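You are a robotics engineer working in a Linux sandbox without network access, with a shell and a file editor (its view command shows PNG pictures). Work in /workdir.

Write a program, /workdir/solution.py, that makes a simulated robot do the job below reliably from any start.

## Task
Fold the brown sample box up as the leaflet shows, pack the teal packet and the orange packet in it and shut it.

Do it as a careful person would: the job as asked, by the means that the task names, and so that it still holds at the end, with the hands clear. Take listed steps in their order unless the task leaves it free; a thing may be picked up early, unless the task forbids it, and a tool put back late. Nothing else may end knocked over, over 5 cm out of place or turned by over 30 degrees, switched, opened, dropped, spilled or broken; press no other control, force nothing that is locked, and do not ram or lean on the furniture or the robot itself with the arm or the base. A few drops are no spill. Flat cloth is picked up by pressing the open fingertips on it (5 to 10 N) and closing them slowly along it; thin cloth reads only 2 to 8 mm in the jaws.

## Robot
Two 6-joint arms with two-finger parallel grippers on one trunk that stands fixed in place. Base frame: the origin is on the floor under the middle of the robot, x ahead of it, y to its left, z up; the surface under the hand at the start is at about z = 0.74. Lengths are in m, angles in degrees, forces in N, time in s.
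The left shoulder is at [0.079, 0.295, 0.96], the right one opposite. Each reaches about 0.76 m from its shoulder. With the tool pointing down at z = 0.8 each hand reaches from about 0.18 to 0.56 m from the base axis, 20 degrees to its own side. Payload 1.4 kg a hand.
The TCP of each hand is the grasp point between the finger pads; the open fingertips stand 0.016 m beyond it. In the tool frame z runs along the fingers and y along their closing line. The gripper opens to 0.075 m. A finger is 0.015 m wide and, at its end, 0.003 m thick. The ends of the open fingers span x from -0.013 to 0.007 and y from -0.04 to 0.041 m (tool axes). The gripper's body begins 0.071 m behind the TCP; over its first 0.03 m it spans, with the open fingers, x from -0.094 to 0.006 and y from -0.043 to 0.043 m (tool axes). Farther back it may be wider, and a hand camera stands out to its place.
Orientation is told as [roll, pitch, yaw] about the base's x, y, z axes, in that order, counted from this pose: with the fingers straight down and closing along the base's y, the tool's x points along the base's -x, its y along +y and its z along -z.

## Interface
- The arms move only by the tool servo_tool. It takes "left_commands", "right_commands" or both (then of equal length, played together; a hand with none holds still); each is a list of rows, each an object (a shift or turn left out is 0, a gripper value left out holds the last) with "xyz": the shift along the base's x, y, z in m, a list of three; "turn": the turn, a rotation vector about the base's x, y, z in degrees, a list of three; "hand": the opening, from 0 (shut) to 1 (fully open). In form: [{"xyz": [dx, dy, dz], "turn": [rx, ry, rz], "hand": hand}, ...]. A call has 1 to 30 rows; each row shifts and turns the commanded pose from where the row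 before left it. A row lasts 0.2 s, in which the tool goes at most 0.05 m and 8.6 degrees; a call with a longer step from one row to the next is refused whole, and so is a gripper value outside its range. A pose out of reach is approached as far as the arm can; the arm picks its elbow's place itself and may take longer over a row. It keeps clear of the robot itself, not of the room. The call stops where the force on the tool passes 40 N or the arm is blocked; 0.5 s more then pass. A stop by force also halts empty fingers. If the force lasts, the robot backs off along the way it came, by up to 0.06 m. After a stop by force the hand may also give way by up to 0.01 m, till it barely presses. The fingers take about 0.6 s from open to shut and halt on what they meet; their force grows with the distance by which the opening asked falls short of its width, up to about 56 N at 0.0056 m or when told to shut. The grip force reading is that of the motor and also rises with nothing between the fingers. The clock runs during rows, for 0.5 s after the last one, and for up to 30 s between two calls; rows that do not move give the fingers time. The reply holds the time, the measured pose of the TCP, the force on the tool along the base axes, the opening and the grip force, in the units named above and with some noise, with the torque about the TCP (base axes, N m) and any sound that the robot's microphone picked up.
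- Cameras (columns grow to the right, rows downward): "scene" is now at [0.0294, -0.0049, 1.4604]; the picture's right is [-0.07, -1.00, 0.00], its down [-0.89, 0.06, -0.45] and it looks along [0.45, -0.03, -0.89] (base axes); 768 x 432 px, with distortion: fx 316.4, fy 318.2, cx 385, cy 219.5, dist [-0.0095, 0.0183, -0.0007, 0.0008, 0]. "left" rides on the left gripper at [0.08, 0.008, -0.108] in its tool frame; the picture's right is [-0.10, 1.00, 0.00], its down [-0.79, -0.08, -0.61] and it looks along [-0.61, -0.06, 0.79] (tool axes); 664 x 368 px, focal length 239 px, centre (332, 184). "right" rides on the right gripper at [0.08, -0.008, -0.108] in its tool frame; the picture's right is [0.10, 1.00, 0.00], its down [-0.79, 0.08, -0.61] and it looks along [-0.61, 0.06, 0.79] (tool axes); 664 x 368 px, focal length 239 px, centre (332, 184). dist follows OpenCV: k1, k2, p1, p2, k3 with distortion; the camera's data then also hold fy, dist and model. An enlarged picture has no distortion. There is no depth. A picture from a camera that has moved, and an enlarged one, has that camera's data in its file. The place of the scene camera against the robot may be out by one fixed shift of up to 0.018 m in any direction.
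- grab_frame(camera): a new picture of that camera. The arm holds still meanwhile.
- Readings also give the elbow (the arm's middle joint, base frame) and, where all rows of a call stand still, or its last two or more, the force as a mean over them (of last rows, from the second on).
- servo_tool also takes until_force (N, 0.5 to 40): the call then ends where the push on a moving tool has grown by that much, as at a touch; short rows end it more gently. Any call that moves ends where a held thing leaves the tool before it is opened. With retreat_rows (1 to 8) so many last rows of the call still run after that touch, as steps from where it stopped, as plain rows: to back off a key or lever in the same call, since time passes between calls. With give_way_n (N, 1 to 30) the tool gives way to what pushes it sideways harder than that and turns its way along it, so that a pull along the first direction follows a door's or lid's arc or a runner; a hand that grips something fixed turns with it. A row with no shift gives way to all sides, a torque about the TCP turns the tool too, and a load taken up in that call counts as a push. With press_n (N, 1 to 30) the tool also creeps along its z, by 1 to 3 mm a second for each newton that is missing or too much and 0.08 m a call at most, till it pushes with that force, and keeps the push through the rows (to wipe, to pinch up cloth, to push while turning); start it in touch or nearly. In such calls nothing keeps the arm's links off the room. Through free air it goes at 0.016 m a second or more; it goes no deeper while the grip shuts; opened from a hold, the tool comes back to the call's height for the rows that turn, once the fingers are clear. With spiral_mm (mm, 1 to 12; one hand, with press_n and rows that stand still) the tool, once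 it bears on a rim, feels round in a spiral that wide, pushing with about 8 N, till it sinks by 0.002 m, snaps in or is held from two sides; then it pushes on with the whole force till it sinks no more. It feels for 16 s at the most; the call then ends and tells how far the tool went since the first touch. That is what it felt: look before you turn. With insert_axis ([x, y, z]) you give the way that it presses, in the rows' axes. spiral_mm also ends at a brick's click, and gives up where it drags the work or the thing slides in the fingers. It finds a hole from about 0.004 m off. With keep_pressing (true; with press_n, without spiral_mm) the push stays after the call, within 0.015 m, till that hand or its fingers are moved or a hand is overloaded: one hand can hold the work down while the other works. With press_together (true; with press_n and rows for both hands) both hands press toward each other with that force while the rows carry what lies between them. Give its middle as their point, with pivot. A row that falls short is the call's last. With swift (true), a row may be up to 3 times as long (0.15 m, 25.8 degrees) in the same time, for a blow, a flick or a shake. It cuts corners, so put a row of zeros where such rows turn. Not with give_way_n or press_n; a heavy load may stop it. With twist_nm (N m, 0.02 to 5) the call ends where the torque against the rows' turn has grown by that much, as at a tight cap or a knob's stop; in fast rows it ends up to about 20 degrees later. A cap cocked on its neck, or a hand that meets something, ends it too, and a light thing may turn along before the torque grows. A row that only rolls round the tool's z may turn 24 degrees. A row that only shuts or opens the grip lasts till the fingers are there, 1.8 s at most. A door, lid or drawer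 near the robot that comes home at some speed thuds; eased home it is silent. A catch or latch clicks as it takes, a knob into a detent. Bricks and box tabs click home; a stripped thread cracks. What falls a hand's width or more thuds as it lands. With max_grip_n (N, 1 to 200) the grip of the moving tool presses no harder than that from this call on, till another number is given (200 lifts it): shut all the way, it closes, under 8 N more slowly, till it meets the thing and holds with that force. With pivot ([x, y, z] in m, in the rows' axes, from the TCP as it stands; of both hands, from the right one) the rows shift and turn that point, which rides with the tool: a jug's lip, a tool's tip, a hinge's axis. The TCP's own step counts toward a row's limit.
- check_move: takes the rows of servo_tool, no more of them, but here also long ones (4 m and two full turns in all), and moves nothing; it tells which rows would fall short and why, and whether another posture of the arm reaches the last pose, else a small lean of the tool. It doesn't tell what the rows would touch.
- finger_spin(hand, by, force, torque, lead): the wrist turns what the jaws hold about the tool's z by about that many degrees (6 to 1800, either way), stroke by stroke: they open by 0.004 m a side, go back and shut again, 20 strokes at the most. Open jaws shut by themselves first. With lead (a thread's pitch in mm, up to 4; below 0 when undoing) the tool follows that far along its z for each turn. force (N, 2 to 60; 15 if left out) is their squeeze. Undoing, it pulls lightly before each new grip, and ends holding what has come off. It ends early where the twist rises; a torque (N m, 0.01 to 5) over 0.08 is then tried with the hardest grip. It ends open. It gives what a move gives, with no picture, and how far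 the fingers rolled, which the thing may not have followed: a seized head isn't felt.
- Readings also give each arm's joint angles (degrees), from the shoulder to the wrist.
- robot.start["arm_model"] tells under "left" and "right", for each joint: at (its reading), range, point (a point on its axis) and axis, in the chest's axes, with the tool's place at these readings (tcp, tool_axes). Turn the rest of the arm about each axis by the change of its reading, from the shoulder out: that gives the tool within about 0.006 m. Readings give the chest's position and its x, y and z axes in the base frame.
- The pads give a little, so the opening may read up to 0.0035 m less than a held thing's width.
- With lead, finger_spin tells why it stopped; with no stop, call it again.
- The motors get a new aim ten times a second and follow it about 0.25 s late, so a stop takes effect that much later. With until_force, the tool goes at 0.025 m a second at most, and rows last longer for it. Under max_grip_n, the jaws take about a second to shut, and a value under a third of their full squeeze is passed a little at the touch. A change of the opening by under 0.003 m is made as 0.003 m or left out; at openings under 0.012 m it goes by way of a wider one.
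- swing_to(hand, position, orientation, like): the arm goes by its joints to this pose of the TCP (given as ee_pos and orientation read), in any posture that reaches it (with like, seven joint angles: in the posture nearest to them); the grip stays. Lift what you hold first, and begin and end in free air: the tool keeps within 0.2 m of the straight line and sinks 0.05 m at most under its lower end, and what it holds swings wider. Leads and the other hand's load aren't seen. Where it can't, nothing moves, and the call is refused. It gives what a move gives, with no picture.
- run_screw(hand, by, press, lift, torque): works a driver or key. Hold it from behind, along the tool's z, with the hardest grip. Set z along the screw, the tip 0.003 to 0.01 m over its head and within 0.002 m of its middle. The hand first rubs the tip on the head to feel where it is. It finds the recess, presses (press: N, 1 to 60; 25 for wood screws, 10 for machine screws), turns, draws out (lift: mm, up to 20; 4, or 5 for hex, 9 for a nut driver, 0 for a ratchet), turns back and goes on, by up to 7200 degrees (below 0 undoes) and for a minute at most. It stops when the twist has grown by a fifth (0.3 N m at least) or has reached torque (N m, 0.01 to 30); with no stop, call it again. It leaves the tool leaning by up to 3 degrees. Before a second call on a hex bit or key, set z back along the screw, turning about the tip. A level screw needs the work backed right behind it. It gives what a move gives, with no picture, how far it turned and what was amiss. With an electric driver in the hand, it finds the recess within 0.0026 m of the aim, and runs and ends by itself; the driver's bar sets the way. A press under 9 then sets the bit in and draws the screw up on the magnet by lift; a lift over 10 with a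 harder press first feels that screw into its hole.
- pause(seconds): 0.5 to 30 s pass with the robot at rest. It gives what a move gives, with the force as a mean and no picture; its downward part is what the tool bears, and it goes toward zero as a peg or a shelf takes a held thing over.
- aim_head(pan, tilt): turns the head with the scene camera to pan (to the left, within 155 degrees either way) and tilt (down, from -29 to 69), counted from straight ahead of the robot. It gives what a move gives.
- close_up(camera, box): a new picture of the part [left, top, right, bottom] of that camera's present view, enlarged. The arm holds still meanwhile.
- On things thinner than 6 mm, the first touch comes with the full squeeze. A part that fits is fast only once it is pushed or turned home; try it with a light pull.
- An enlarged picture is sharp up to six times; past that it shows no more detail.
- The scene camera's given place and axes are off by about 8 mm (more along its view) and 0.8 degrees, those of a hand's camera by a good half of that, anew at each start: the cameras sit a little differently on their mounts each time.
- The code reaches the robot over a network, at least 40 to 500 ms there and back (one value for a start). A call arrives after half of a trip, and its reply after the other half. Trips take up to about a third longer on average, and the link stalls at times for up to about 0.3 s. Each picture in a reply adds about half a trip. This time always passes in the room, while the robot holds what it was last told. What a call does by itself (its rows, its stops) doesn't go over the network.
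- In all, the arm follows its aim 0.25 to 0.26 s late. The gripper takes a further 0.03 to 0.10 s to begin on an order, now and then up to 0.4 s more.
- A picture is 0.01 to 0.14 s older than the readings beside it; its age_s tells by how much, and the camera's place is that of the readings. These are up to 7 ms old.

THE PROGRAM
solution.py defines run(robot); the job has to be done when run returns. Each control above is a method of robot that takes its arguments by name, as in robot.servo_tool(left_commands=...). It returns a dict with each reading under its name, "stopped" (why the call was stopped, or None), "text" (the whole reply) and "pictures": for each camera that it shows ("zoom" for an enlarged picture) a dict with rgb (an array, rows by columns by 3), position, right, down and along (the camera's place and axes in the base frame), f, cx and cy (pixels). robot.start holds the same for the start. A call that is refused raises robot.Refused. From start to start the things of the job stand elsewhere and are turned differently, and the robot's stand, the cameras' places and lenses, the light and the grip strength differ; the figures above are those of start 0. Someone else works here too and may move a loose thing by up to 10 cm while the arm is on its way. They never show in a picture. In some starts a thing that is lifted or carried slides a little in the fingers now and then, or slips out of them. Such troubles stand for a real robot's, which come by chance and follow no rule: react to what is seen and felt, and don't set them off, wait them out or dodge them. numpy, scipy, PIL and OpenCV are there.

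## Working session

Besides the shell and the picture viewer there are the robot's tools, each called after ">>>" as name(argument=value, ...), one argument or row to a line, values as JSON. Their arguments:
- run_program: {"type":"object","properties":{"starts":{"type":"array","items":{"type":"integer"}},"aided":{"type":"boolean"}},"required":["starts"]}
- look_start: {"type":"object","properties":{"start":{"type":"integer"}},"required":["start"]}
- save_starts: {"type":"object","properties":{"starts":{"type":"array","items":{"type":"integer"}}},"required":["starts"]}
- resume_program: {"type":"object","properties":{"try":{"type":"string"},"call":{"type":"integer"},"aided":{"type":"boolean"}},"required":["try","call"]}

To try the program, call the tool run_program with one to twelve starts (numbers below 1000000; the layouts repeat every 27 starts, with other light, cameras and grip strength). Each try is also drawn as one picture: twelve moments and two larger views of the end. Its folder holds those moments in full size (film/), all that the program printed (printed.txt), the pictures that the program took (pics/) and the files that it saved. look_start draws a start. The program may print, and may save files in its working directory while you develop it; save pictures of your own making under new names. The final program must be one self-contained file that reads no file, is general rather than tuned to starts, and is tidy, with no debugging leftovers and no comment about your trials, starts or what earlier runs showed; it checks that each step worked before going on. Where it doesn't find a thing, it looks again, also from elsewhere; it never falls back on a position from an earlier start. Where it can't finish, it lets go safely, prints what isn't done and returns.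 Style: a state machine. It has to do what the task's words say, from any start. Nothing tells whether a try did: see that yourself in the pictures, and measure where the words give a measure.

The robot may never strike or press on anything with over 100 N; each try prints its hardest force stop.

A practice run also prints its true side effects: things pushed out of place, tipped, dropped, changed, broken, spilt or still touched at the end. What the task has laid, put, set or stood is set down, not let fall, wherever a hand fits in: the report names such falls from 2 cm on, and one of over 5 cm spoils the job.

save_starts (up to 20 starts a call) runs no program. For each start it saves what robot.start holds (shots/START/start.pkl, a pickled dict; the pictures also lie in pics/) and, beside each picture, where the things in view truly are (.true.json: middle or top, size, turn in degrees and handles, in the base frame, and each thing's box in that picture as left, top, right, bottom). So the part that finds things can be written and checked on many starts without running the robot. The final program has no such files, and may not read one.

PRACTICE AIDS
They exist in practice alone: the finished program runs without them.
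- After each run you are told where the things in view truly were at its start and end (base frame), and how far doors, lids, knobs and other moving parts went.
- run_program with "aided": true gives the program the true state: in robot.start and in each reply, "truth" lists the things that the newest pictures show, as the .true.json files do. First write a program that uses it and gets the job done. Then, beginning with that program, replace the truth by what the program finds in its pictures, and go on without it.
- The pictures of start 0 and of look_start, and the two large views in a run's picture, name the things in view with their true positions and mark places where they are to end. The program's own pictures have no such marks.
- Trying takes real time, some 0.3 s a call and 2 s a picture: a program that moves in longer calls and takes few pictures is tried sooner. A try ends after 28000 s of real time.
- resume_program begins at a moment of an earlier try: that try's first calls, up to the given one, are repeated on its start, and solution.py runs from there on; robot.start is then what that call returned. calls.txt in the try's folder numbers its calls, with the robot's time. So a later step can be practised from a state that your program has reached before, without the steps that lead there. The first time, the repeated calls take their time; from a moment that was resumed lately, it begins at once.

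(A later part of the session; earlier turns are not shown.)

```bash
cd /workdir; cat src/h_work.py src/i_job.py
```

```text
# ---------------------------------------------------------------- skills

CAMERA_IN_TOOL = np.array([0.08, 0.0, -0.108])
SIGHT_IN_TOOL = unit([-0.3, 0.0, 0.95])
PARKED = np.array([45.0, 10.0, 95.0, 74.0, 0.0, 5.0])
LEAN_ON = 8 * MM
PRESS_ON = 14 * MM
GENTLY = 0.12
SLIP = 1.1


class Bench:
    """What is known of the table and the things on it, and the skills that work with them."""

    def __init__(self, robot):
        self.rig = Rig(robot)
        self.left, self.right = self.rig.arms
        self.rng = np.random.default_rng(0)
        self.carton = None
        self.corner = (0.0, -1.0)
        self.things = np.zeros((0, 3))
        self.packets = {}
        self.held = {}
        self.overview = None

    def surroundings(self, arm=None, but=None):
        """All but the carton and the packet named; the other arm counts if this one is given."""
        clouds = [pose(PACKET_DOTS) for colour, pose in self.packets.items() if colour != but]
        found = Obstacles(self.corner, self.things).plus(*clouds)
        other = self.rig.other(arm)
        return found.beside(other, [other.joints], other.width) if arm else found

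    def obstacles(self, arm):
        return self.surroundings(arm).plus(self.carton.dots())

    def travel(self, arm, goal, opening=None, obstacles=None):
        """Go through free air to a pose or to joints."""
        joints = arm.joints_for(goal) if isinstance(goal, Pose) else goal
        if spare(joints) < 0:
            raise Trouble(f"the {arm.name} arm cannot reach there")
        opening = arm.opening if opening is None else opening
        path = route(arm, joints, obstacles or self.obstacles(arm), max(opening, arm.opening))
        self.rig.drive({arm: path}, openings={arm: opening})

    def park(self, arm):
        self.travel(arm, PARKED * [arm.side, 1, 1, 1, 1, arm.side], WIDE)

    def lookouts(self, arm, target, obstacles, gap, count, far=0.27):
        """Joints from which the hand's camera has the target in plain sight."""
        found = []
        for _ in range(200 * count):
            R = axes(turn(toward(self.rng.uniform(0, 360)), self.rng.uniform(0, 60)) @ -UP,
                     toward(self.rng.uniform(0, 360)))
            joints = arm.joints_for(Pose(target - R @ (SIGHT_IN_TOOL * self.rng.uniform(0.18, far) + CAMERA_IN_TOOL), R))
            if spare(joints) > 6 and (R @ SIGHT_IN_TOOL)[2] < -0.55 and obstacles.gap(arm, joints, WIDE) > gap:
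                found.append(joints)
                if len(found) == count:
                    break
        return found

    def stand_by(self, arm):
        """Take the hand to its own side of the carton, where its camera looks at it."""
        self.let_go(arm)
        middle = self.carton.at(0, 0, 25)
        options = self.lookouts(arm, middle, self.obstacles(arm), 0.03, 60, far=0.33)

        def cost(joints):
            beside = (arm.side * (hand_skin(arm.pose_of(joints), WIDE) - middle)[:, 1]).min()
            return 3000 * max(0.0, 0.12 - beside) + np.abs(joints - arm.wanted).max()

        if options:
            self.travel(arm, min(options, key=cost), WIDE)
        else:
            self.park(arm)

    def close_view(self, points):
        """An enlarged picture of these points from the scene camera."""
        pixels = self.overview.project(points)[0]
        middle, size = (pixels.max(0) + pixels.min(0)) / 2, self.overview.size
        half = min(max(((np.ptp(pixels, axis=0) + 30) / size).max(), 0.2), 1.0) * size / 2
        middle = np.clip(middle, half, size - half)
        return self.rig.view("scene", [*(middle - half), *(middle + half)])

    def look(self, **doubt):
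        """Measure the carton anew."""
        views = [self.close_view(self.carton.corners())] + [self.rig.view(arm.name) for arm in self.rig.arms]
        self.carton = self.measure(views, doubt)

    def measure(self, views, doubt):
        return refine(self.carton, views, {"shift": (0.02, 0.02, 0), "turn": (0, 0, 8), **doubt}, (16, 10, 6, 4, 3, 2, 1.5))[0]

    def choose(self, options, plan, obstacles=None, least=0.2):
        """The pinch, out of these, that best leads the carton through the plan."""
        pinch, score = best_pinch(options, plan, obstacles or self.surroundings(), self.carton)
        self.note("pinch", options[0].arm.name, options[0].name, round(score, 2), pinch and pinch.choice)
        if score < least:
            raise Trouble(f"the {options[0].arm.name} hand has no good grip on the {options[0].name}")
        return pinch

    def make_way(self, arm, postures):
        """Take the other hand, if it is idle, out of the way of these postures."""
        other = self.rig.other(arm)
        swept = Obstacles(self.corner).beside(arm, postures, AJAR)
        if other not in self.held and swept.gap(other, other.joints, other.width) < 0.05:
            self.park(other)

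    def take(self, pinch, plan, **doubt):
        """Close the fingers on the panel, after a last look; returns the plan fitted to where the carton lies."""
        arm, expected = pinch.arm, self.carton
        self.let_go(arm)
        self.make_way(arm, pinch.sweep(self.carton, plan))
        self.travel(arm, pinch.entry(self.carton, plan[0]).back(RUN_UP), AJAR)
        self.look(**{pinch.name: 6, **doubt})
        plan = [carton.moved(self.carton.laid().pose @ expected.laid().pose.inverse()) for carton in plan]
        pose = pinch.entry(self.carton, plan[0])
        self.rig.follow(arm, [pose.back(RUN_UP)])
        self.rig.settle(arm, 2 * MM)
        self.rig.follow(arm, [pose])
        self.rig.settle(arm)
        self.held[arm] = pinch
        self.rig.grip(arm, 0.0, max_grip_n=200)
        if not 1 * MM < arm.width < 5 * MM:
            raise Trouble(f"the {arm.name} fingers did not close on the {pinch.name}")
        self.carton = plan[0]
        return plan

    def grasp(self, options, plan, least=0.2):
        """Have one of these pinches on the carton, fit for the plan; keeps a grip that will do."""
        arm = options[0].arm
        obstacles = self.surroundings(arm if self.rig.other(arm) in self.held else None)
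        held = self.held.get(arm)
        if held and held.name == options[0].name and best_pinch([held], plan, obstacles)[1] > max(least, 0.6):
            self.make_way(arm, held.sweep(self.carton, plan)[1:])
            return plan
        return self.take(self.choose(options, plan, obstacles, least), plan)

    def lead(self, arm, *cartons, press=LEAN_ON, pace=0.6):
        """Bring the carton by the pinched panel through these states, leaning on the table."""
        states = through([self.carton, *cartons], 8)
        self.rig.follow(arm, [self.held[arm].on(carton) + -press * UP for carton in states], pace)
        self.carton = states[-1]

    def let_go(self, arm):
        if arm in self.held:
            if self.held.pop(arm):
                self.rig.grip(arm, AJAR)
            self.rig.follow(arm, [Pose(arm.pose.p, arm.goal.R).back(RUN_UP)])

    def pin(self, arm, pose):
        """Press the carton onto the table with the shut fingertips."""
        self.let_go(arm)
        self.make_way(arm, [arm.joints_for(pose)])
        self.travel(arm, pose + 0.03 * UP, 0.0)
        self.rig.settle(arm, 3 * MM)
        self.held[arm] = None
        self.rig.follow(arm, [pose + -PRESS_ON * UP], GENTLY)

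    def slide(self, shift):
        """Push the flat blank along the table under the right hand's fingertips."""
        pose, score = best_pin(self.right, self.carton, [(-20, 30), (-20, 0), (-20, -30)], self.surroundings(), shift)
        if score < 0.3:
            raise Trouble("the blank is out of reach")
        self.pin(self.right, pose)
        self.rig.follow(self.right, [self.right.goal + SLIP * shift], 0.3)
        self.carton = self.carton.moved(Pose(shift))
        self.let_go(self.right)


# ---------------------------------------------------------------- the job

EARS = ["back ear-", "back ear+", "front ear-", "front ear+"]


class Job(Bench):
    """The state machine. Each state does one step, checks it and returns the next state."""

    def survey(self):
        for arm in self.rig.arms:
            self.rig.swing(arm, PARKED * [arm.side, 1, 1, 1, 1, arm.side])
        for pan, tilt in ((0, 58), (-20, 52), (20, 52)):
            self.rig.call("aim_head", pan=pan, tilt=tilt)
            self.overview = self.rig.view("scene")
            guesses = blank_guesses(self.overview)
            view = self.close_view(np.vstack([guess.corners() for guess in guesses]))
            fits = [refine(guess, [view], {"shift": (0.02, 0.02, 0), "turn": (0, 0, 5)})[0] for guess in guesses]
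            self.carton = max(fits, key=lambda fit: agreement(fit, [view])[0])
            if agreement(self.carton, [view])[0] > 0.2:
                self.take_stock()
                return self.calibrate
        raise Trouble("the blank is not to be seen")

    def take_stock(self):
        """Find the table's edges, the packets and the other things in the overview."""
        self.corner = table_corner(self.overview, self.carton)
        view = self.close_view([[x, y, TABLE] for x in (0.22, 0.75) for y in (-0.15, 0.42)])
        found = {colour: find_packet(view, colour) or find_packet(self.overview, colour) for colour in COLOURS}
        self.packets = {colour: pose for colour, pose in found.items() if pose}
        known = [self.carton.corners([name]) for name in NAMES] + [p(PACKET_CORNERS) for p in self.packets.values()]
        self.things = other_things(self.overview, self.corner, known)

    def calibrate(self):
        calibration = Calibration(self.rig, self.carton)
        calibration.sight(self.close_view(self.carton.corners()), (8, 6, 4, 3, 2, 1.5))
        for arm in self.rig.arms:
            obstacles = self.obstacles(arm).plus(self.carton.dots() + 0.02 * UP)
            options = [joints for far in (0.25, 0.33) for y in (-40, 30, 90)
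                       for joints in self.lookouts(arm, self.carton.at(0, y), obstacles, 0.025, 40, far)]
            chosen = options[:1]
            while len(chosen) < 9:
                chosen.append(max(options, key=lambda q: min(np.linalg.norm((q - c)[3:] * [1, 1, 0.6]) for c in chosen)))
            for joints in sorted(chosen, key=lambda q: q[5]):
                self.travel(arm, joints, WIDE, obstacles)
                calibration.sight(self.rig.view(arm.name), (28, 20, 14, 10, 7, 5, 3, 2, 1.5))
                calibration.solve()
            self.park(arm)
        for view in list(calibration.sightings):
            calibration.sight(view, (8, 6, 4, 3, 2, 1.5))
        calibration.solve()
        self.note("calibration", calibration)
        self.carton = calibration.carton
        self.overview = self.rig.view("scene")
        self.take_stock()
        return self.first_side

    def edge_plan(self, name, carton):
        """The pinches and the plan for raising a side that overhangs the table's edge, and their rating."""
        inward = carton.moved(Pose([0, 0.03, 0]))
        options, best = pinches(self.right, name, [23], [0, -20, 20, -35, 35], range(-60, 31, 10)), (None, -1.0)
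        for first in (12, 22):
            plan = [carton.bent({name: first}), carton.bent({name: 50}), inward.bent({name: 100})]
            score = best_pinch(options, plan, self.surroundings(self.right), carton, 0.9)[1]
            best = max(best, (plan, score), key=lambda pair: pair[1])
        return options, *best

    def first_side(self):
        """Slide the side that faces right over the table's edge, where it can be pinched, and raise it."""
        name = "side+" if self.carton.yaw < 0 else "side-"
        for _ in range(6):
            options, plan, score = self.edge_plan(name, self.carton)
            if score > 0.7:
                break
            x, y, _ = self.carton.pose.p
            shifts = [np.array([np.clip(x, 0.39, 0.42) - x, self.corner[1] + inside * MM - y, 0])
                      for inside in range(85, 45, -5)]
            shift, score = easiest(shifts, lambda s, _: self.edge_plan(name, self.carton.moved(Pose(s)))[2], 0.9)
            self.note("shift", shift, score)
            if score < 0.3:
                raise Trouble("no way to pinch the first side")
            self.slide(shift - [0, 6 * MM, 0])
            self.stand_by(self.right)
            self.look()
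        else:
            raise Trouble("the blank would not slide to the table's edge")
        self.lead(self.right, *self.grasp(options, plan)[1:])
        self.lead(self.right, self.carton.bent({name: 60}))
        return self.second_side

    def side_of(self, arm):
        return "side+" if arm is self.right else "side-"

    def carry(self, goal):
        """Bring the carton by a side wall to that place, with as many grips as it takes."""
        raised = [name for name in ("side+", "side-") if self.carton.angles[name] > 30]
        for _ in range(4):
            distance, angle = self.carton.pose.apart(goal.pose)
            if distance < 0.01 and angle < 3:
                return
            ways = [(pinches(arm, name, [23], [0, -25, 25], [0, -15, 15, -30, 30, -45, 45]),
                     between(self.carton, Carton(goal.pose, self.carton.angles), share))
                    for share in (1.0, 0.7, 0.4) for arm in (self.right, self.left) for name in raised]
            (options, plan), _ = easiest(ways, lambda way, _: best_pinch(*way, self.surroundings(), self.carton, 0.6)[1], 0.6)
            self.let_go(self.rig.other(options[0].arm))
            self.lead(options[0].arm, *self.grasp(options, plan)[1:], press=2 * MM)
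        raise Trouble("the carton could not be brought into place")

    def arrange(self, rate, yaws=range(-210, -59, 15), enough=0.9):
        """See that the carton lies where the next step is rated well enough, moving it no farther than need be."""
        rest = cKDTree(self.surroundings().points)

        def rating(place, floor):
            room = (place.dots().mean(0)[:2] - self.corner - 0.02).min() / 0.02
            if room > floor:
                swept = np.vstack([carton.dots()[::3] for carton in between(self.carton, place, size=15)[1:]])
                room = min(room, rest.query(swept, distance_upper_bound=0.05)[0].min() / 0.02)
            return min(room, rate(place)) if room > floor else room

        if rate(self.carton) < 0.8 * enough:
            stations = itertools.product((0.38, 0.42, 0.46), self.corner[1] + np.array([0.08, 0.12, 0.16, 0.2]), yaws)
            places = sorted((Carton.lying(*place, self.carton.angles) for place in stations),
                            key=lambda place: np.dot(place.pose.apart(self.carton.pose), [500, 1]))
            place, score = easiest(places, rating, enough)
            self.note("arrange", place and (place.pose.p[:2], round(place.yaw)), round(score, 2))
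            if score < 0.2:
                raise Trouble("there is no place for the carton that suits the next step")
            self.carry(place)

    def prepare(self, ways, **where):
        """Arrange the carton for one of the ways, each some pinches and what gives their plan, and take hold.

        Returns the arm and the plan.
        """
        def best(carton):
            return easiest(ways, lambda way, _: best_pinch(way[0], way[1](carton), self.surroundings(), carton, 0.9)[1], 0.9)

        self.arrange(lambda carton: best(carton)[1], **where)
        options, plan_for = best(self.carton)[0] or ways[0]
        self.let_go(self.rig.other(options[0].arm))
        return options[0].arm, self.grasp(options, plan_for(self.carton))

    def team_up(self, strokes, holds, **where):
        """Arrange the carton for one of the strokes, have the other hand hold it by one of its pinches, and get ready."""
        def team(carton):
            found, around = {}, self.surroundings()

            def rate(stroke, floor):
                score = stroke.rate(carton, around)
                if score > max(floor, 0.0):
                    found[stroke], room = best_pin(self.rig.other(stroke.arm), carton, holds,
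                                                   around.beside(stroke.arm, stroke.sweep(carton), AJAR))
                    score = min(score, room)
                return score

            stroke, score = easiest(strokes, rate, 0.9)
            return stroke, found.get(stroke), score

        self.arrange(lambda carton: team(carton)[2], **where)
        for arm in self.rig.arms:
            self.let_go(arm)
        stroke, hold, score = team(self.carton)
        self.note("pinch", stroke and stroke.arm.name, round(score, 2))
        if score < 0.1:
            raise Trouble("there is no room for both hands at the carton")
        self.pin(self.rig.other(stroke.arm), hold)
        self.travel(stroke.arm, *stroke.on(self.carton)[0])
        self.look()
        self.rig.follow(stroke.arm, [stroke.on(self.carton)[0][0]])
        self.rig.settle(stroke.arm)
        return stroke

    def perform(self, stroke):
        arm = stroke.arm
        for opening, stage in itertools.groupby(stroke.on(self.carton), key=lambda pair: pair[1]):
            poses = [pose for pose, _ in stage]
            with suppress(Slipped):
                if opening != arm.opening:
                    self.rig.grip(arm, opening, max_grip_n=15)
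                self.note("grip", arm.width)
                self.rig.follow(arm, poses, 0.3)
            self.rig.bear_down(arm, poses[-1])
            self.note("stage", round(opening / MM), ((arm.pose.p - poses[-1].p) @ self.carton.pose.R / MM).round(), ((arm.goal.p - poses[-1].p) / MM).round())

    def overbend(self, arm, plan, most, dwell, press=LEAN_ON):
        """Hold the pinched panel well past its place, as far as there is room, so that it springs back to there."""
        pinch, last = self.held[arm], plan[-1]
        for angle in np.arange(last.angles[pinch.name], most + 1, 2):
            if best_pinch([pinch], [plan[-1], last.bent({pinch.name: angle})], self.surroundings(arm))[1] < 0.05:
                break
            last = last.bent({pinch.name: angle})
        self.lead(arm, *plan[1:], last, press=press)
        for _ in range(dwell // 15):
            self.rig.wait(15)
        self.note("overbent", last.angles[pinch.name])
        self.lead(arm, last.bent({pinch.name: last.angles[pinch.name] * (0.58 if dwell else 0.5)}), press=press)
        self.lead(arm, self.carton.laid(), press=0)
        self.let_go(arm)
        self.look(**{pinch.name: 10})

    def second_side(self):
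        """Tip the blank by the side that is held, so that the other hand can pinch the other side."""
        name = "side-"
        self.carry(Carton.lying(0.38, -0.05, -80))
        flat = self.carton.bent({"side+": 48})
        self.lead(self.right, *self.grasp(pinches(self.right, "side+", [23], [0], range(-45, 46, 15)),
                                          [self.carton, flat.pitched(262, 18)])[1:], press=0)
        self.stand_by(self.left)
        self.look(**{"side+": 8})
        flat = self.carton.laid()
        plan = [self.carton.bent({name: 15}), flat.bent({name: 50}), flat.bent({name: 100})]
        plan = self.take(self.choose(pinches(self.left, name, [23], [0, -20, 20], range(-30, 61, 10)), plan), plan)
        self.let_go(self.right)
        self.park(self.right)
        self.lead(self.left, *plan[1:])
        self.lead(self.left, self.carton.bent({name: 60}))
        return self.crease_sides

    def crease_sides(self):
        for arm, angle, dwell in ((self.left, 147, 20), (self.right, 141, 60)):
            name = self.side_of(arm)
            options = pinches(arm, name, [23, 28], [0], arm.side * np.arange(-30, 61, 10))
            plan = self.prepare(options, lambda carton: [carton, carton.bent({name: angle})])
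            self.let_go(self.rig.other(arm))
            self.overbend(arm, self.grasp(options, plan)[-1], dwell, 86, LEAN_ON)
        return self.ears

    def ears(self):
        """Turn in an ear that is not yet in, bearing on the far end of its side so that the blank stays put."""
        def way(name, arm):
            down, end = (1 if name in ("front ear+", "back ear-") else -1), (1 if "back" in name else -1)

            def plan_for(carton):
                upright = carton.bent({PANELS[name].parent: 89})
                return [upright] + [c.pitched(58 * end, -3 * end) for c in (upright, upright.bent({name: 153}))]

            return pinches(arm, name, [45], [0, -6 * down], down * np.array([90, 75, 105, 60])), plan_for

        ways = [way(name, arm) for name in EARS if self.carton.angles[name] < 78 for arm in (self.right, self.left)]
        if not ways:
            return self.front
        self.overbend(*self.prepare(ways), 153, 15, 6 * MM)
        return self.ears

    def roll(self, name, holds):
        """Fold a wall up by rolling the carton over that crease and back, so that the table does the bending."""
        y = PANELS[name].pivot[1] / MM

        def plan_for(carton):
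            return [carton.pitched(y, np.sign(y) * a).bent({name: a}) for a in steps(0, 88, 11)]

        arm, plan = self.prepare([(options, plan_for) for options in holds])
        self.lead(arm, *plan[1:], press=6 * MM)
        self.rig.wait(10)
        self.note("rolled")
        self.lead(arm, *plan[-2::-1], press=2 * MM)
        self.carton = self.carton.bent({name: 45})
        self.let_go(arm)
        self.look(**{name: 15})

    def front(self):
        self.roll("front", [pinches(arm, name, [23], [0, -25, 25], [0, -15, 15, -30, 30, -45, 45])
                            for arm in (self.right, self.left) for name in ("side+", "side-")])
        return self.inner

    def inner(self):
        """Push the inner wall over the ears with one finger, then squeeze it against the front wall."""
        now = Carton(Pose(), self.carton.angles)
        up = now.bent({"front": 90, "top": now.angles["top"] + 15})
        way = []
        for state in through([now.bent({"front": now.angles["front"] - 20}), up, up.bent({"top": 92, "inner": 18})], 15):
            face, edge = (state.on("inner", 0, -116.5 - out, -2)[1:] / MM for out in (31, 45))
            z = min(face[1], edge[1] - 17) if edge[0] < face[0] else face[1]
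            way.append((min(face[0], edge[0] - 0.36 * (edge[1] - z)) - 25, z, 46))
        way = [(way[0][0], way[0][1] + 40, 46), *way, (-50, 27, 46), (-46, 22, 32), (-47, 8, 26)]
        strokes = [Stroke(arm, "front", way, axes(turn([0, 1, 0], lean) @ -UP, np.array([0, flip, 0])))
                   for lean in (0, -15, 15, -30, 30) for arm in self.rig.arms for flip in (1, -1)]
        for stroke in strokes:
            stroke.fixed = [name for name in stroke.fixed if "front" not in name]
        stroke = self.team_up(strokes, [(x, y) for y in (95, 135, 175) for x in (0, -40, 40)])
        self.perform(stroke)
        arm = stroke.arm
        self.rig.grip(arm, 0.0, max_grip_n=200)
        self.note("squeezed", arm.width)
        self.carton = self.carton.bent({"front": 90, "top": 82, "inner": 98})
        self.let_go(self.rig.other(arm))
        wall = Pose(arm.pose.p, arm.goal.R)
        top = tips_at(wall([0, 0, TIP]) * [1, 1, 0] + (TABLE + 0.051) * UP, wall.R)
        self.rig.grip(arm, 24 * MM)
        self.rig.follow(arm, [wall, top + 0.02 * UP])
        self.rig.grip(arm, 0.0)
        self.rig.settle(arm)
        self.held[arm] = None
        self.rig.follow(arm, [top + -PRESS_ON * UP], GENTLY)
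        self.note("clicks", self.rig.clicks)
        self.let_go(arm)
        self.look()
        return self.back

    def back(self):
        self.roll("back", [pinches(arm, name, [23], [0, -25, 25], [0, -15, 15, -30, 30, -45, 45])
                           for arm in (self.right, self.left) for name in ("side+", "side-")])
        return self.wings

    def lid_way(self, name, arm, peak):
        end = -1 if name == "wing-" else 1
        return (pinches(arm, name, [22], -end * np.array([20, 5]), end * np.array([15, 0, 30, -15, 45, -30])),
                lambda carton: [carton.bent({name: max(12, carton.angles[name])}), carton.bent({name: peak})])

    def wings(self):
        """Raise each wing, then overbend it with a new grip until it stays square to the lid."""
        for low, peak, most, dwell in ((35, 105, 115, 0), (83, 140, 153, 60)):
            ways = [self.lid_way(name, arm, peak) for name in ("wing+", "wing-") if self.carton.angles[name] < low
                    for arm in (self.right, self.left)]
            if ways:
                self.overbend(*self.prepare(ways, yaws=range(-150, -29, 15)), most, dwell, 3 * MM)
                return self.wings
        return self.flap

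    def flap(self):
        ways = [self.lid_way("flap", arm, 100) for arm in (self.right, self.left)]
        self.overbend(*self.prepare(ways, yaws=range(-180, 1, 15)), 100, 0, 3 * MM)
        return None

    def note(self, *what):
        pass


def run(robot):
    state = Job(robot).survey
    while state:
        state = state()
```

```bash
cd /workdir; cat dev/build.py dev/harness.py dev/off.py dev/vo.py dev/lay.py dev/x.py; ls runs | tail -30; ls start0/pics; ls
```

```text
#!/usr/bin/env python3
"""build.py [final] [truth] [ck=FILE] [goto=STATE] [stop=STATE] [x=EXTRA.py]"""
import sys,glob,base64,zlib
a=dict((x.split('=')+[True])[:2] for x in sys.argv[1:])
s=''.join(open(f).read() for f in sorted(glob.glob('/workdir/src/*.py')))
if 'final' not in a:
    r=base64.b64encode(zlib.compress(open(glob.glob(a['ck'])[0],'rb').read())).decode() if 'ck' in a else None
    s+=f"\nUSE_TRUTH={'truth' in a}\nFAST={'fast' in a}\nRESUME={r!r}\nGOTO={a.get('goto')!r}\nSTOP={a.get('stop')!r}\n"+open('/workdir/dev/harness.py').read()
    if 'x' in a: s+='\n'+open(a['x']).read()
compile(s,'solution.py','exec');open('/workdir/solution.py','w').write(s)


# ======================= dev harness
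import pickle, sys, types, base64, zlib, traceback, io, time
np.set_printoptions(precision=3, suppress=True, linewidth=220)
TN={'side+':'right side','side-':'left side','front ear+':'right front ear','front ear-':'left front ear','back ear+':'right back ear','back ear-':'left back ear','front':'front wall','top':'wall top','inner':'inner wall','back':'back wall','lid':'lid','flap':'lid flap','wing+':'right lid wing','wing-':'left lid wing'}
SHORT={n:''.join(w[0] for w in n.rstrip('+-').split())+(n[-1] if n[-1] in '+-' else '') for n in HINGES};SHORT['flap']='fl'
_m=types.ModuleType('sol');sys.modules['sol']=_m
for _k,_v in list(globals().items()):
    if isinstance(_v,type) and _v.__module__==Pose.__module__ and _k!='Pose': _v.__module__='sol';setattr(_m,_k,_v)
Pose.__module__='sol';_m.Pose=Pose
def _getstate(v): return {k:x for k,x in v.__dict__.items() if k not in('tint','card','layers')}
def _setstate(v,d):
    v.__dict__.update(d)
    pic={'rgb':v.rgb,'right':v.R[:,0],'down':v.R[:,1],'along':v.R[:,2],'position':v.position,'f':v.f[0],'fy':v.f[1],'cx':v.middle[0]+.5,'cy':v.middle[1]+.5}
    w=View(pic,v.grey);v.tint,v.card,v.layers=w.tint,w.card,w.layers
View.__getstate__=_getstate;View.__setstate__=_setstate
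class Spy:
    def __init__(s,robot,n=0,truth=None):
        s.robot,s.n,s.truth,s.start,s.Refused=robot,n,truth or {},robot.start,robot.Refused;s.fresh=set();s.last=robot.start;s.see(robot.start)
    def see(s,r):
        if 'truth' in r: s.fresh=set()
        for o in r.get('truth',[]): k=o['name'].replace('brown sample box ','');s.truth[k]=o;s.fresh.add(k)
    def __getattr__(s,name):
        def f(**a):
            r=getattr(s.robot,name)(**a);s.n+=1;s.see(r)
            if 'left_ee_pos' in r: s.last=r
            extra=[l for l in r['text'].split('\n') if any(w in l.lower() for w in('sound','click','thud','reach','short','stop','heard')) and 'stops so far' not in l]
            if r['stopped'] or extra: print('   !!',s.n,name,[e[:70] for e in extra] or r['stopped'])
            return r
        return f
def true_carton(spy,guess):
    T=spy.truth
    if 'brown sample box' not in T: return guess
    ang={n:T[t]['now'] if t in T else guess.angles[n] for n,t in TN.items()}
    b=T['brown sample box'];A=[np.zeros(3)];B=[np.array(b['centre'])];a=[];bb=[]
    for n in('side+','side-','front','back'):
        if TN[n] in spy.fresh:
            o=T[TN[n]];A.append(PANELS[n].pivot);B.append(np.array(o['pivot']));a.append(PANELS[n].axis*.08);bb.append(np.array(o['axis'])*.08)
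    if len(A)<3: return Carton.lying(*b['centre'][:2],b['yaw'],ang)
    A,B=np.array(A),np.array(B)
    R=Rotation.align_vectors(np.vstack([B-B.mean(0),bb]),np.vstack([A-A.mean(0),a]))[0].as_matrix()
    p=B.mean(0)-R@A.mean(0)
    if b['tilt']<.7 and p[2]<.7425: return Carton.lying(*p[:2],heading(R[:,0]),ang)
    return Carton(Pose(p,R),ang)
def tell(c): return f"({c.pose.p[0]:.3f},{c.pose.p[1]:.3f},{c.pose.p[2]:.3f}) yaw {c.yaw:.1f} tilt {np.degrees(np.arccos(min(1,c.pose.R[2,2]))):.1f} "+' '.join(f'{SHORT[n]}={a:.0f}' for n,a in c.angles.items() if abs(a)>.7)
def _note(job,*what):
    spy=job.rig.robot
    if what[0]=='calibration':
        c=what[1];v=c.state*c.DOUBT
        print('  cal',len(c.sightings),'L',v[:6].round(1),(v[6:9]*1e3).round(1),'R',v[12:18].round(1),(v[18:21]*1e3).round(1),'head',(v[24:27]*1e3).round(1),'miss',np.linalg.norm(c.misfit(c.state)[33:].reshape(-1,6),axis=1).round(1))
        what=('cal blank',tell(c.carton))
    print(f" [{spy.n} t={spy.last['time_s']:.0f}]",*what,'| T '+tell(true_carton(spy,job.carton)) if spy.truth and job.carton and what[0] not in('pinch','pin','arrange') else '')
Job.note=_note
def hands(job):
    for a in job.rig.arms:
        print('    ',a.name[0],'err',((a.pose.p-a.goal.p)*1e3).round(1),np.degrees(twist_of(a.pose.R@a.goal.R.T)).round(1),'w',a.width,'F',job.rig.robot.last[a.name+'_contact_force'])
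_measure=Job.measure
def measure(job,views,*a,**k):
    spy=job.rig.robot;t=true_carton(spy,job.carton)
    pickle.dump((views,job.carton,a,k,t,set(spy.fresh)),open(f'obs_{spy.n:04d}.pkl','wb'))
    if USE_TRUTH:
        print(f' [{spy.n}] look: expected',tell(job.carton),'\n        truth   ',tell(t));return t
    c=_measure(job,views,*a,**k)
    print(f' [{spy.n}] look: seen ',tell(c),'\n        truth',tell(t) if spy.truth else '');return c
Job.measure=measure
if FAST:
    def look(job,*a,**k):
        t=true_carton(job.rig.robot,job.carton);d=t.pose.apart(job.carton.pose)
        print(f' [{job.rig.robot.n}] look d={d[0]*1e3:.0f}mm',tell(t));job.carton=t
    Job.look=look
_cal=Calibration.__init__
def cal_init(s,rig,carton):
    if USE_TRUTH:
        T=rig.robot.truth['brown sample box'];carton=TRUE0[0];s.DOUBT=np.r_[s.DOUBT[:30],.0005,.0005,.2]
    _cal(s,rig,carton)
Calibration.__init__=cal_init
TRUE0=[None]
def save(job,label):
    spy=job.rig.robot;job.rig.robot=None;ov=job.overview
    if ov is not None:
        job.overview=types.SimpleNamespace(**{k:getattr(ov,k) for k in('camera','position','R','f','middle','size')})
    pickle.dump((job,label,spy.n,spy.truth),open(f'ck_{spy.n:04d}_{label}.pkl','wb'));job.rig.robot=spy;job.overview=ov
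    print(f"=== {spy.n} t={spy.last['time_s']:.0f} {label}")
def load(robot):
    job,label,n,truth=pickle.loads(zlib.decompress(base64.b64decode(RESUME)));job.rig.robot=Spy(robot,n,truth)
    ov=View.__new__(View);ov.__dict__.update(job.overview.__dict__);job.overview=ov
    fresh=Job(robot)
    for k,v in fresh.__dict__.items(): job.__dict__.setdefault(k,v)
    for k,v in fresh.rig.__dict__.items(): job.rig.__dict__.setdefault(k,v)
    return job,label
def run(robot):
    if RESUME: job,label=load(robot);state=getattr(job,GOTO or label)
    else:
        job=Job(Spy(robot));state=job.survey
        if USE_TRUTH: TRUE0[0]=true_carton(job.rig.robot,Carton.lying(0,0,0))
    try:
        while state:
            state=state()
            save(job,state.__name__ if state else 'end')
            if state and state.__name__==STOP: break
    except Exception:
        e=sys.exc_info();print('FAIL',repr(e[1])[:200],[f'{f.name}:{f.lineno}' for f in traceback.extract_tb(e[2])][1:]);hands(job)
_settle=Rig.settle
def settle(rig,arm,within=1.0*MM):
    _settle(rig,arm,within);d,a=arm.pose.apart(arm.goal)
    if d>within+1.5*MM: print(f'   ?? settle {arm.name} left {d*1e3:.1f}mm {a:.1f}deg',(arm.joints-arm.wanted).round(1))
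Rig.settle=settle
"""offline: whole program + harness, with checkpoints"""
import glob,pickle,sys,json,time
for f in sorted(glob.glob('/workdir/src/*.py')): exec(compile(open(f).read(),f,'exec'))
USE_TRUTH=True;FAST=False;RESUME=GOTO=STOP=None
exec(compile(open('/workdir/dev/harness.py').read(),'harness','exec'))
st0=pickle.load(open('/workdir/shots/0/start.pkl','rb'));L,Rt=Arm('left',st0),Arm('right',st0)
def ck(f): return pickle.load(open(glob.glob('/workdir/runs/'+f+'*')[0],'rb'))[0]
def obs(f): return pickle.load(open(glob.glob('/workdir/runs/'+f+'*')[0],'rb'))
def draw(carton,view,col=(0,255,0),im=None,k=1):
    if im is None: im=cv2.resize(view.rgb[...,::-1].copy(),None,fx=k,fy=k)
    o=Outline(carton,view)
    for p,n,t,a,b,fr in zip(o.pixels,o.normal,o.tangent,o.inner,o.outer,o.free):
        for d in {a,b}:
            q=(p+n*d+.5)*k-.5
            cv2.line(im,tuple(np.int32((q-t*1.5)*16)),tuple(np.int32((q+t*1.5)*16)),col if fr else (255,255,0),1,cv2.LINE_AA,4)
    return im
def mont(ims,cols,f='/workdir/pics/m.png',size=None):
    size=size or ims[0].shape[1::-1]
    ims=[cv2.resize(i,size,interpolation=cv2.INTER_AREA) for i in ims];ims+=[np.zeros_like(ims[0])]*(-len(ims)%cols)
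    cv2.imwrite(f,np.vstack([np.hstack(ims[k:k+cols]) for k in range(0,len(ims),cols)]))
def posed(arm,pose,w=PINCHED):
    a=Arm(arm.name,st0);a.joints=a.wanted=a.joints_for(pose);a.pose=pose;a.width=a.opening=w;return a
def bodies(arm,pose,w=PINCHED): return np.vstack(arm.bodies(arm.joints_for(pose),w))
def fmt(r): return '   --    ' if r[0] is None else f'{r[1]:5.2f} '+str(r[0].choice).replace(' ','')
def cyl(x,y,r=.028,h=.055): return np.array([[x+r*np.cos(a),y+r*np.sin(a),TABLE+z] for a in np.arange(0,6.28,.5) for z in(.01,.03,h)])
exec(open('/workdir/dev/off.py').read())
ims=[]
for f in sys.argv[1:]:
    views,exp,a,k,t,fresh=obs(f);print(f,'T',tell(t))
    for v in views:
        c=refine(t,[v],{'shift':.02,'turn':(1,1,5)},(16,10,6,4,3,2,1.5))[0]
        print('  ',v.arm.name if v.arm else 'scene',((c.pose.p-t.pose.p)*1e3).round(1),np.degrees(twist_of(c.pose.R@t.pose.R.T)).round(1),np.round(agreement(t,[v]),2),np.round(agreement(c,[v]),2))
        ims.append(draw(t,v))
mont(ims,3,size=(664,368))
exec(open('/workdir/dev/off.py').read())
rows=[]
for k in range(27):
    T={}
    for f in glob.glob(f'shots/{k}/pics/*.true.json'):
        for o in json.load(open(f))['things']: T[o['name']]=o
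    b=T['brown sample box'];g=lambda n:(T[n]['centre'][:2]+[T[n].get('yaw',0)]) if n in T else None
    rows.append((k,b['centre'][:2]+[b['yaw']],g('spool of white cord'),g('teal packet'),g('orange packet')))
    print(*rows[-1],[n for n in T if 'box' not in n and 'packet' not in n and 'spool' not in n])
pickle.dump(rows,open('dev/layouts.pkl','wb'))
def key(point,tilt,opening,finger=0):
    y,z=np.array(point)-finger*opening/2*np.array([np.cos(np.radians(tilt)),np.sin(np.radians(tilt))])
    return y,z,tilt,opening
class Gest:
    def __init__(s,arm,keys,flip,lean=0,x=0):
        s.arm=arm;s.keys=keys
        s.local=[(tips_at(np.array([x,y,z])*MM,turn([1,0,0],t)@turn([0,1,0],lean)@axes(-UP,[0,flip,0])),w*MM) for y,z,t,w in keys]
    def on(s,c): return [(c.pose@p,w) for p,w in s.local]
def scripts(c):
    now=Carton(Pose(),c.angles)
    def lid(b,l,s): return now.bent({'back':b,'lid':l}).on('lid',0,109.6+s,-2)[1:]/MM
    def flap(l,f,r=28): return now.bent({'back':90,'lid':l,'flap':f}).on('flap',0,222.7+r,-2)[1:]/MM
    b0=c.angles['back']
    y0,z0=lid(b0,0,62)
    B=[key((y0+55,z0+25),-45,70,-1),key((y0+30,z0+5),-45,70,-1)]+[key(lid(b,l,s),-45,70,-1) for b,l,s in((55,0,55),(72,0,40),(90,0,30),(90,20,30),(90,40,40),(90,58,55))]
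    stop=key((-65,38),68,0)
    A=[key((-90,48),68,0)]+[stop]*7
    hold=B[-1];f0=c.angles['flap']
    up=[key((-100,45),68,45),key(flap(58,f0)+[-30,25],68,45,1),key(flap(58,f0-15),68,45,1)]+[key(flap(58,f),68,45,1) for f in (70,88,108)]
    A+=up;B+=[hold]*len(up)
    A+=[key((-62,26),68,45,-1),key((-62,14),68,45,-1),key((-62,14),68,45,-1),key((-95,30),68,45,-1),key((-95,30),68,45,-1),key((-95,30),68,45,-1)]
    B+=[key(lid(90,68,57),-37,70,-1),key(lid(90,77,59),-30,70,-1),key(lid(90,84,61),-25,70,-1),key(lid(90,84,61),-25,70,-1),key(lid(90,100,63),-15,70,-1),key(lid(90,40,63)+[10,0],-15,70,-1)]
    return A,B
def plan2(job,c):
    A,B=scripts(c);ob=job.surroundings();out=[]
    for keys,arm in ((A,job.right if abs(c.yaw)<90 else job.left),(B,job.left if abs(c.yaw)<90 else job.right)):
        out.append(easiest([Gest(arm,keys,f,l) for l in(0,15,-15,30,-30) for f in(1,-1)],lambda g,fl:ease(arm,[(p,w,ob) for p,w in g.on(c)],fl),1.0))
    return out
def exp(self):
    self.look()
    self.arrange(lambda c:min(s for _,s in plan2(self,c)),yaws=range(-45,31,15))
    for a in self.rig.arms: self.let_go(a)
    self.look()
    return self.exp2
def exp2(self):
    (A,sa),(B,sb)=plan2(self,self.carton);print(sa,sb)
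    a,b=A.on(self.carton),B.on(self.carton)
    self.travel(A.arm,*a[0]);self.travel(B.arm,*b[0]);self.rig.settle(A.arm);self.rig.settle(B.arm)
    c0=self.carton
    for k in range(1,len(a)):
        paths={};op={}
        for g,(p,w) in ((A,a[k]),(B,b[k])):
            if g.keys[k]!=g.keys[k-1]:
                paths[g.arm]=[g.arm.joints_for(q) for q in g.arm.goal.line_to(p)]
                if w!=g.arm.opening: op[g.arm]=w
        self.rig.drive(paths,0.3,op)
        t=true_carton(self.rig.robot,self.carton);d=c0.pose.inverse()@t.pose
        print(k,'d',(d.p/MM).round().astype(int),'tilt %.0f'%np.degrees(twist_of(d.R))[0],' '.join(f'{SHORT[n]}={t.angles[n]:.0f}' for n in('back','lid','flap','wing+','wing-')),*[((g.arm.pose.p-g.arm.goal.p)@c0.pose.R/MM).round().astype(int) for g in(A,B)])
        if abs(np.degrees(twist_of(d.R))[0])>15: return
    self.rig.wait(10);self.look()
Job.exp=exp;Job.exp2=exp2
023_start23
024_start0
025_start0
026_start0
027_start0
028_start0
029_start0
030_start0
031_start0
032_start0
033_start0
034_start0
035_start0
036_start0
037_start0
038_start0
039_start0
040_start0
041_start0
042_start0
043_start0
044_start0
045_start0
046_start0
047_start0
048_start0
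049_start0
050_start0
051_start0
052_start0
000_left.json
000_left.png
000_right.json
000_right.png
000_scene.json
000_scene.png
dev
last.sh
mont.py
p.sh
pics
runs
shots
solution.py
src
start0
```

```bash
cd /workdir; ls runs/052_start0 runs/052_start0/film | head -50; cat runs/052_start0/printed.txt; ls pics | tail -50; cat mont.py
```

```text
runs/052_start0:
calls.txt
ck_0569_end.pkl
film
film.png
printed.txt
solution.py

runs/052_start0/film:
00_1462s.png
01_1462s.png
02_1462s.png
03_1462s.png
04_1462s.png
05_1462s.png
06_1525s.png
07_1525s.png
08_1525s.png
09_1525s.png
10_1525s.png
11_1525s.png
2.0 2.0
1 d [0 5 0] tilt 0 b=37 l=-0 fl=49 w+=85 w-=83 [ 1 -1 -1] [-1  2  0]
2 d [0 5 0] tilt 0 b=59 l=2 fl=49 w+=85 w-=83 [ 1 -1 -1] [ 5  3 10]
3 d [0 5 0] tilt 0 b=74 l=3 fl=49 w+=85 w-=83 [ 1 -1 -1] [5 3 6]
4 d [0 7 3] tilt 3 b=88 l=4 fl=49 w+=85 w-=83 [ 1 -1 -1] [3 5 4]
5 d [ 0 10 10] tilt 9 b=90 l=5 fl=49 w+=85 w-=83 [ 1 -1 -1] [5 8 3]
6 d [ 0  9 14] tilt 13 b=91 l=8 fl=49 w+=85 w-=83 [ 4 -3 -4] [ 7 18  5]
7 d [ 5  5 15] tilt 14 b=91 l=15 fl=49 w+=85 w-=83 [ 7 -6 -6] [12 31  6]
8 d [ -7 -34  17] tilt 16 b=79 l=7 fl=49 w+=85 w-=83 [ 0 -2 -3] [3 7 2]
=== 569 t=1525 end
m.png
m2.png
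import sys
from PIL import Image
def mont(files,out,cols=2,scale=1.0):
    ims=[Image.open(f).convert('RGB') for f in files]
    ims=[i.resize((int(i.width*scale),int(i.height*scale)),Image.LANCZOS) for i in ims]
    w=max(i.width for i in ims);h=max(i.height for i in ims)
    rows=(len(ims)+cols-1)//cols
    M=Image.new('RGB',(w*cols,h*rows))
    for k,i in enumerate(ims): M.paste(i,((k%cols)*w,(k//cols)*h))
    M.save(out)
if __name__=='__main__':
    mont(sys.argv[4:],sys.argv[1],int(sys.argv[2]),float(sys.argv[3]))
```

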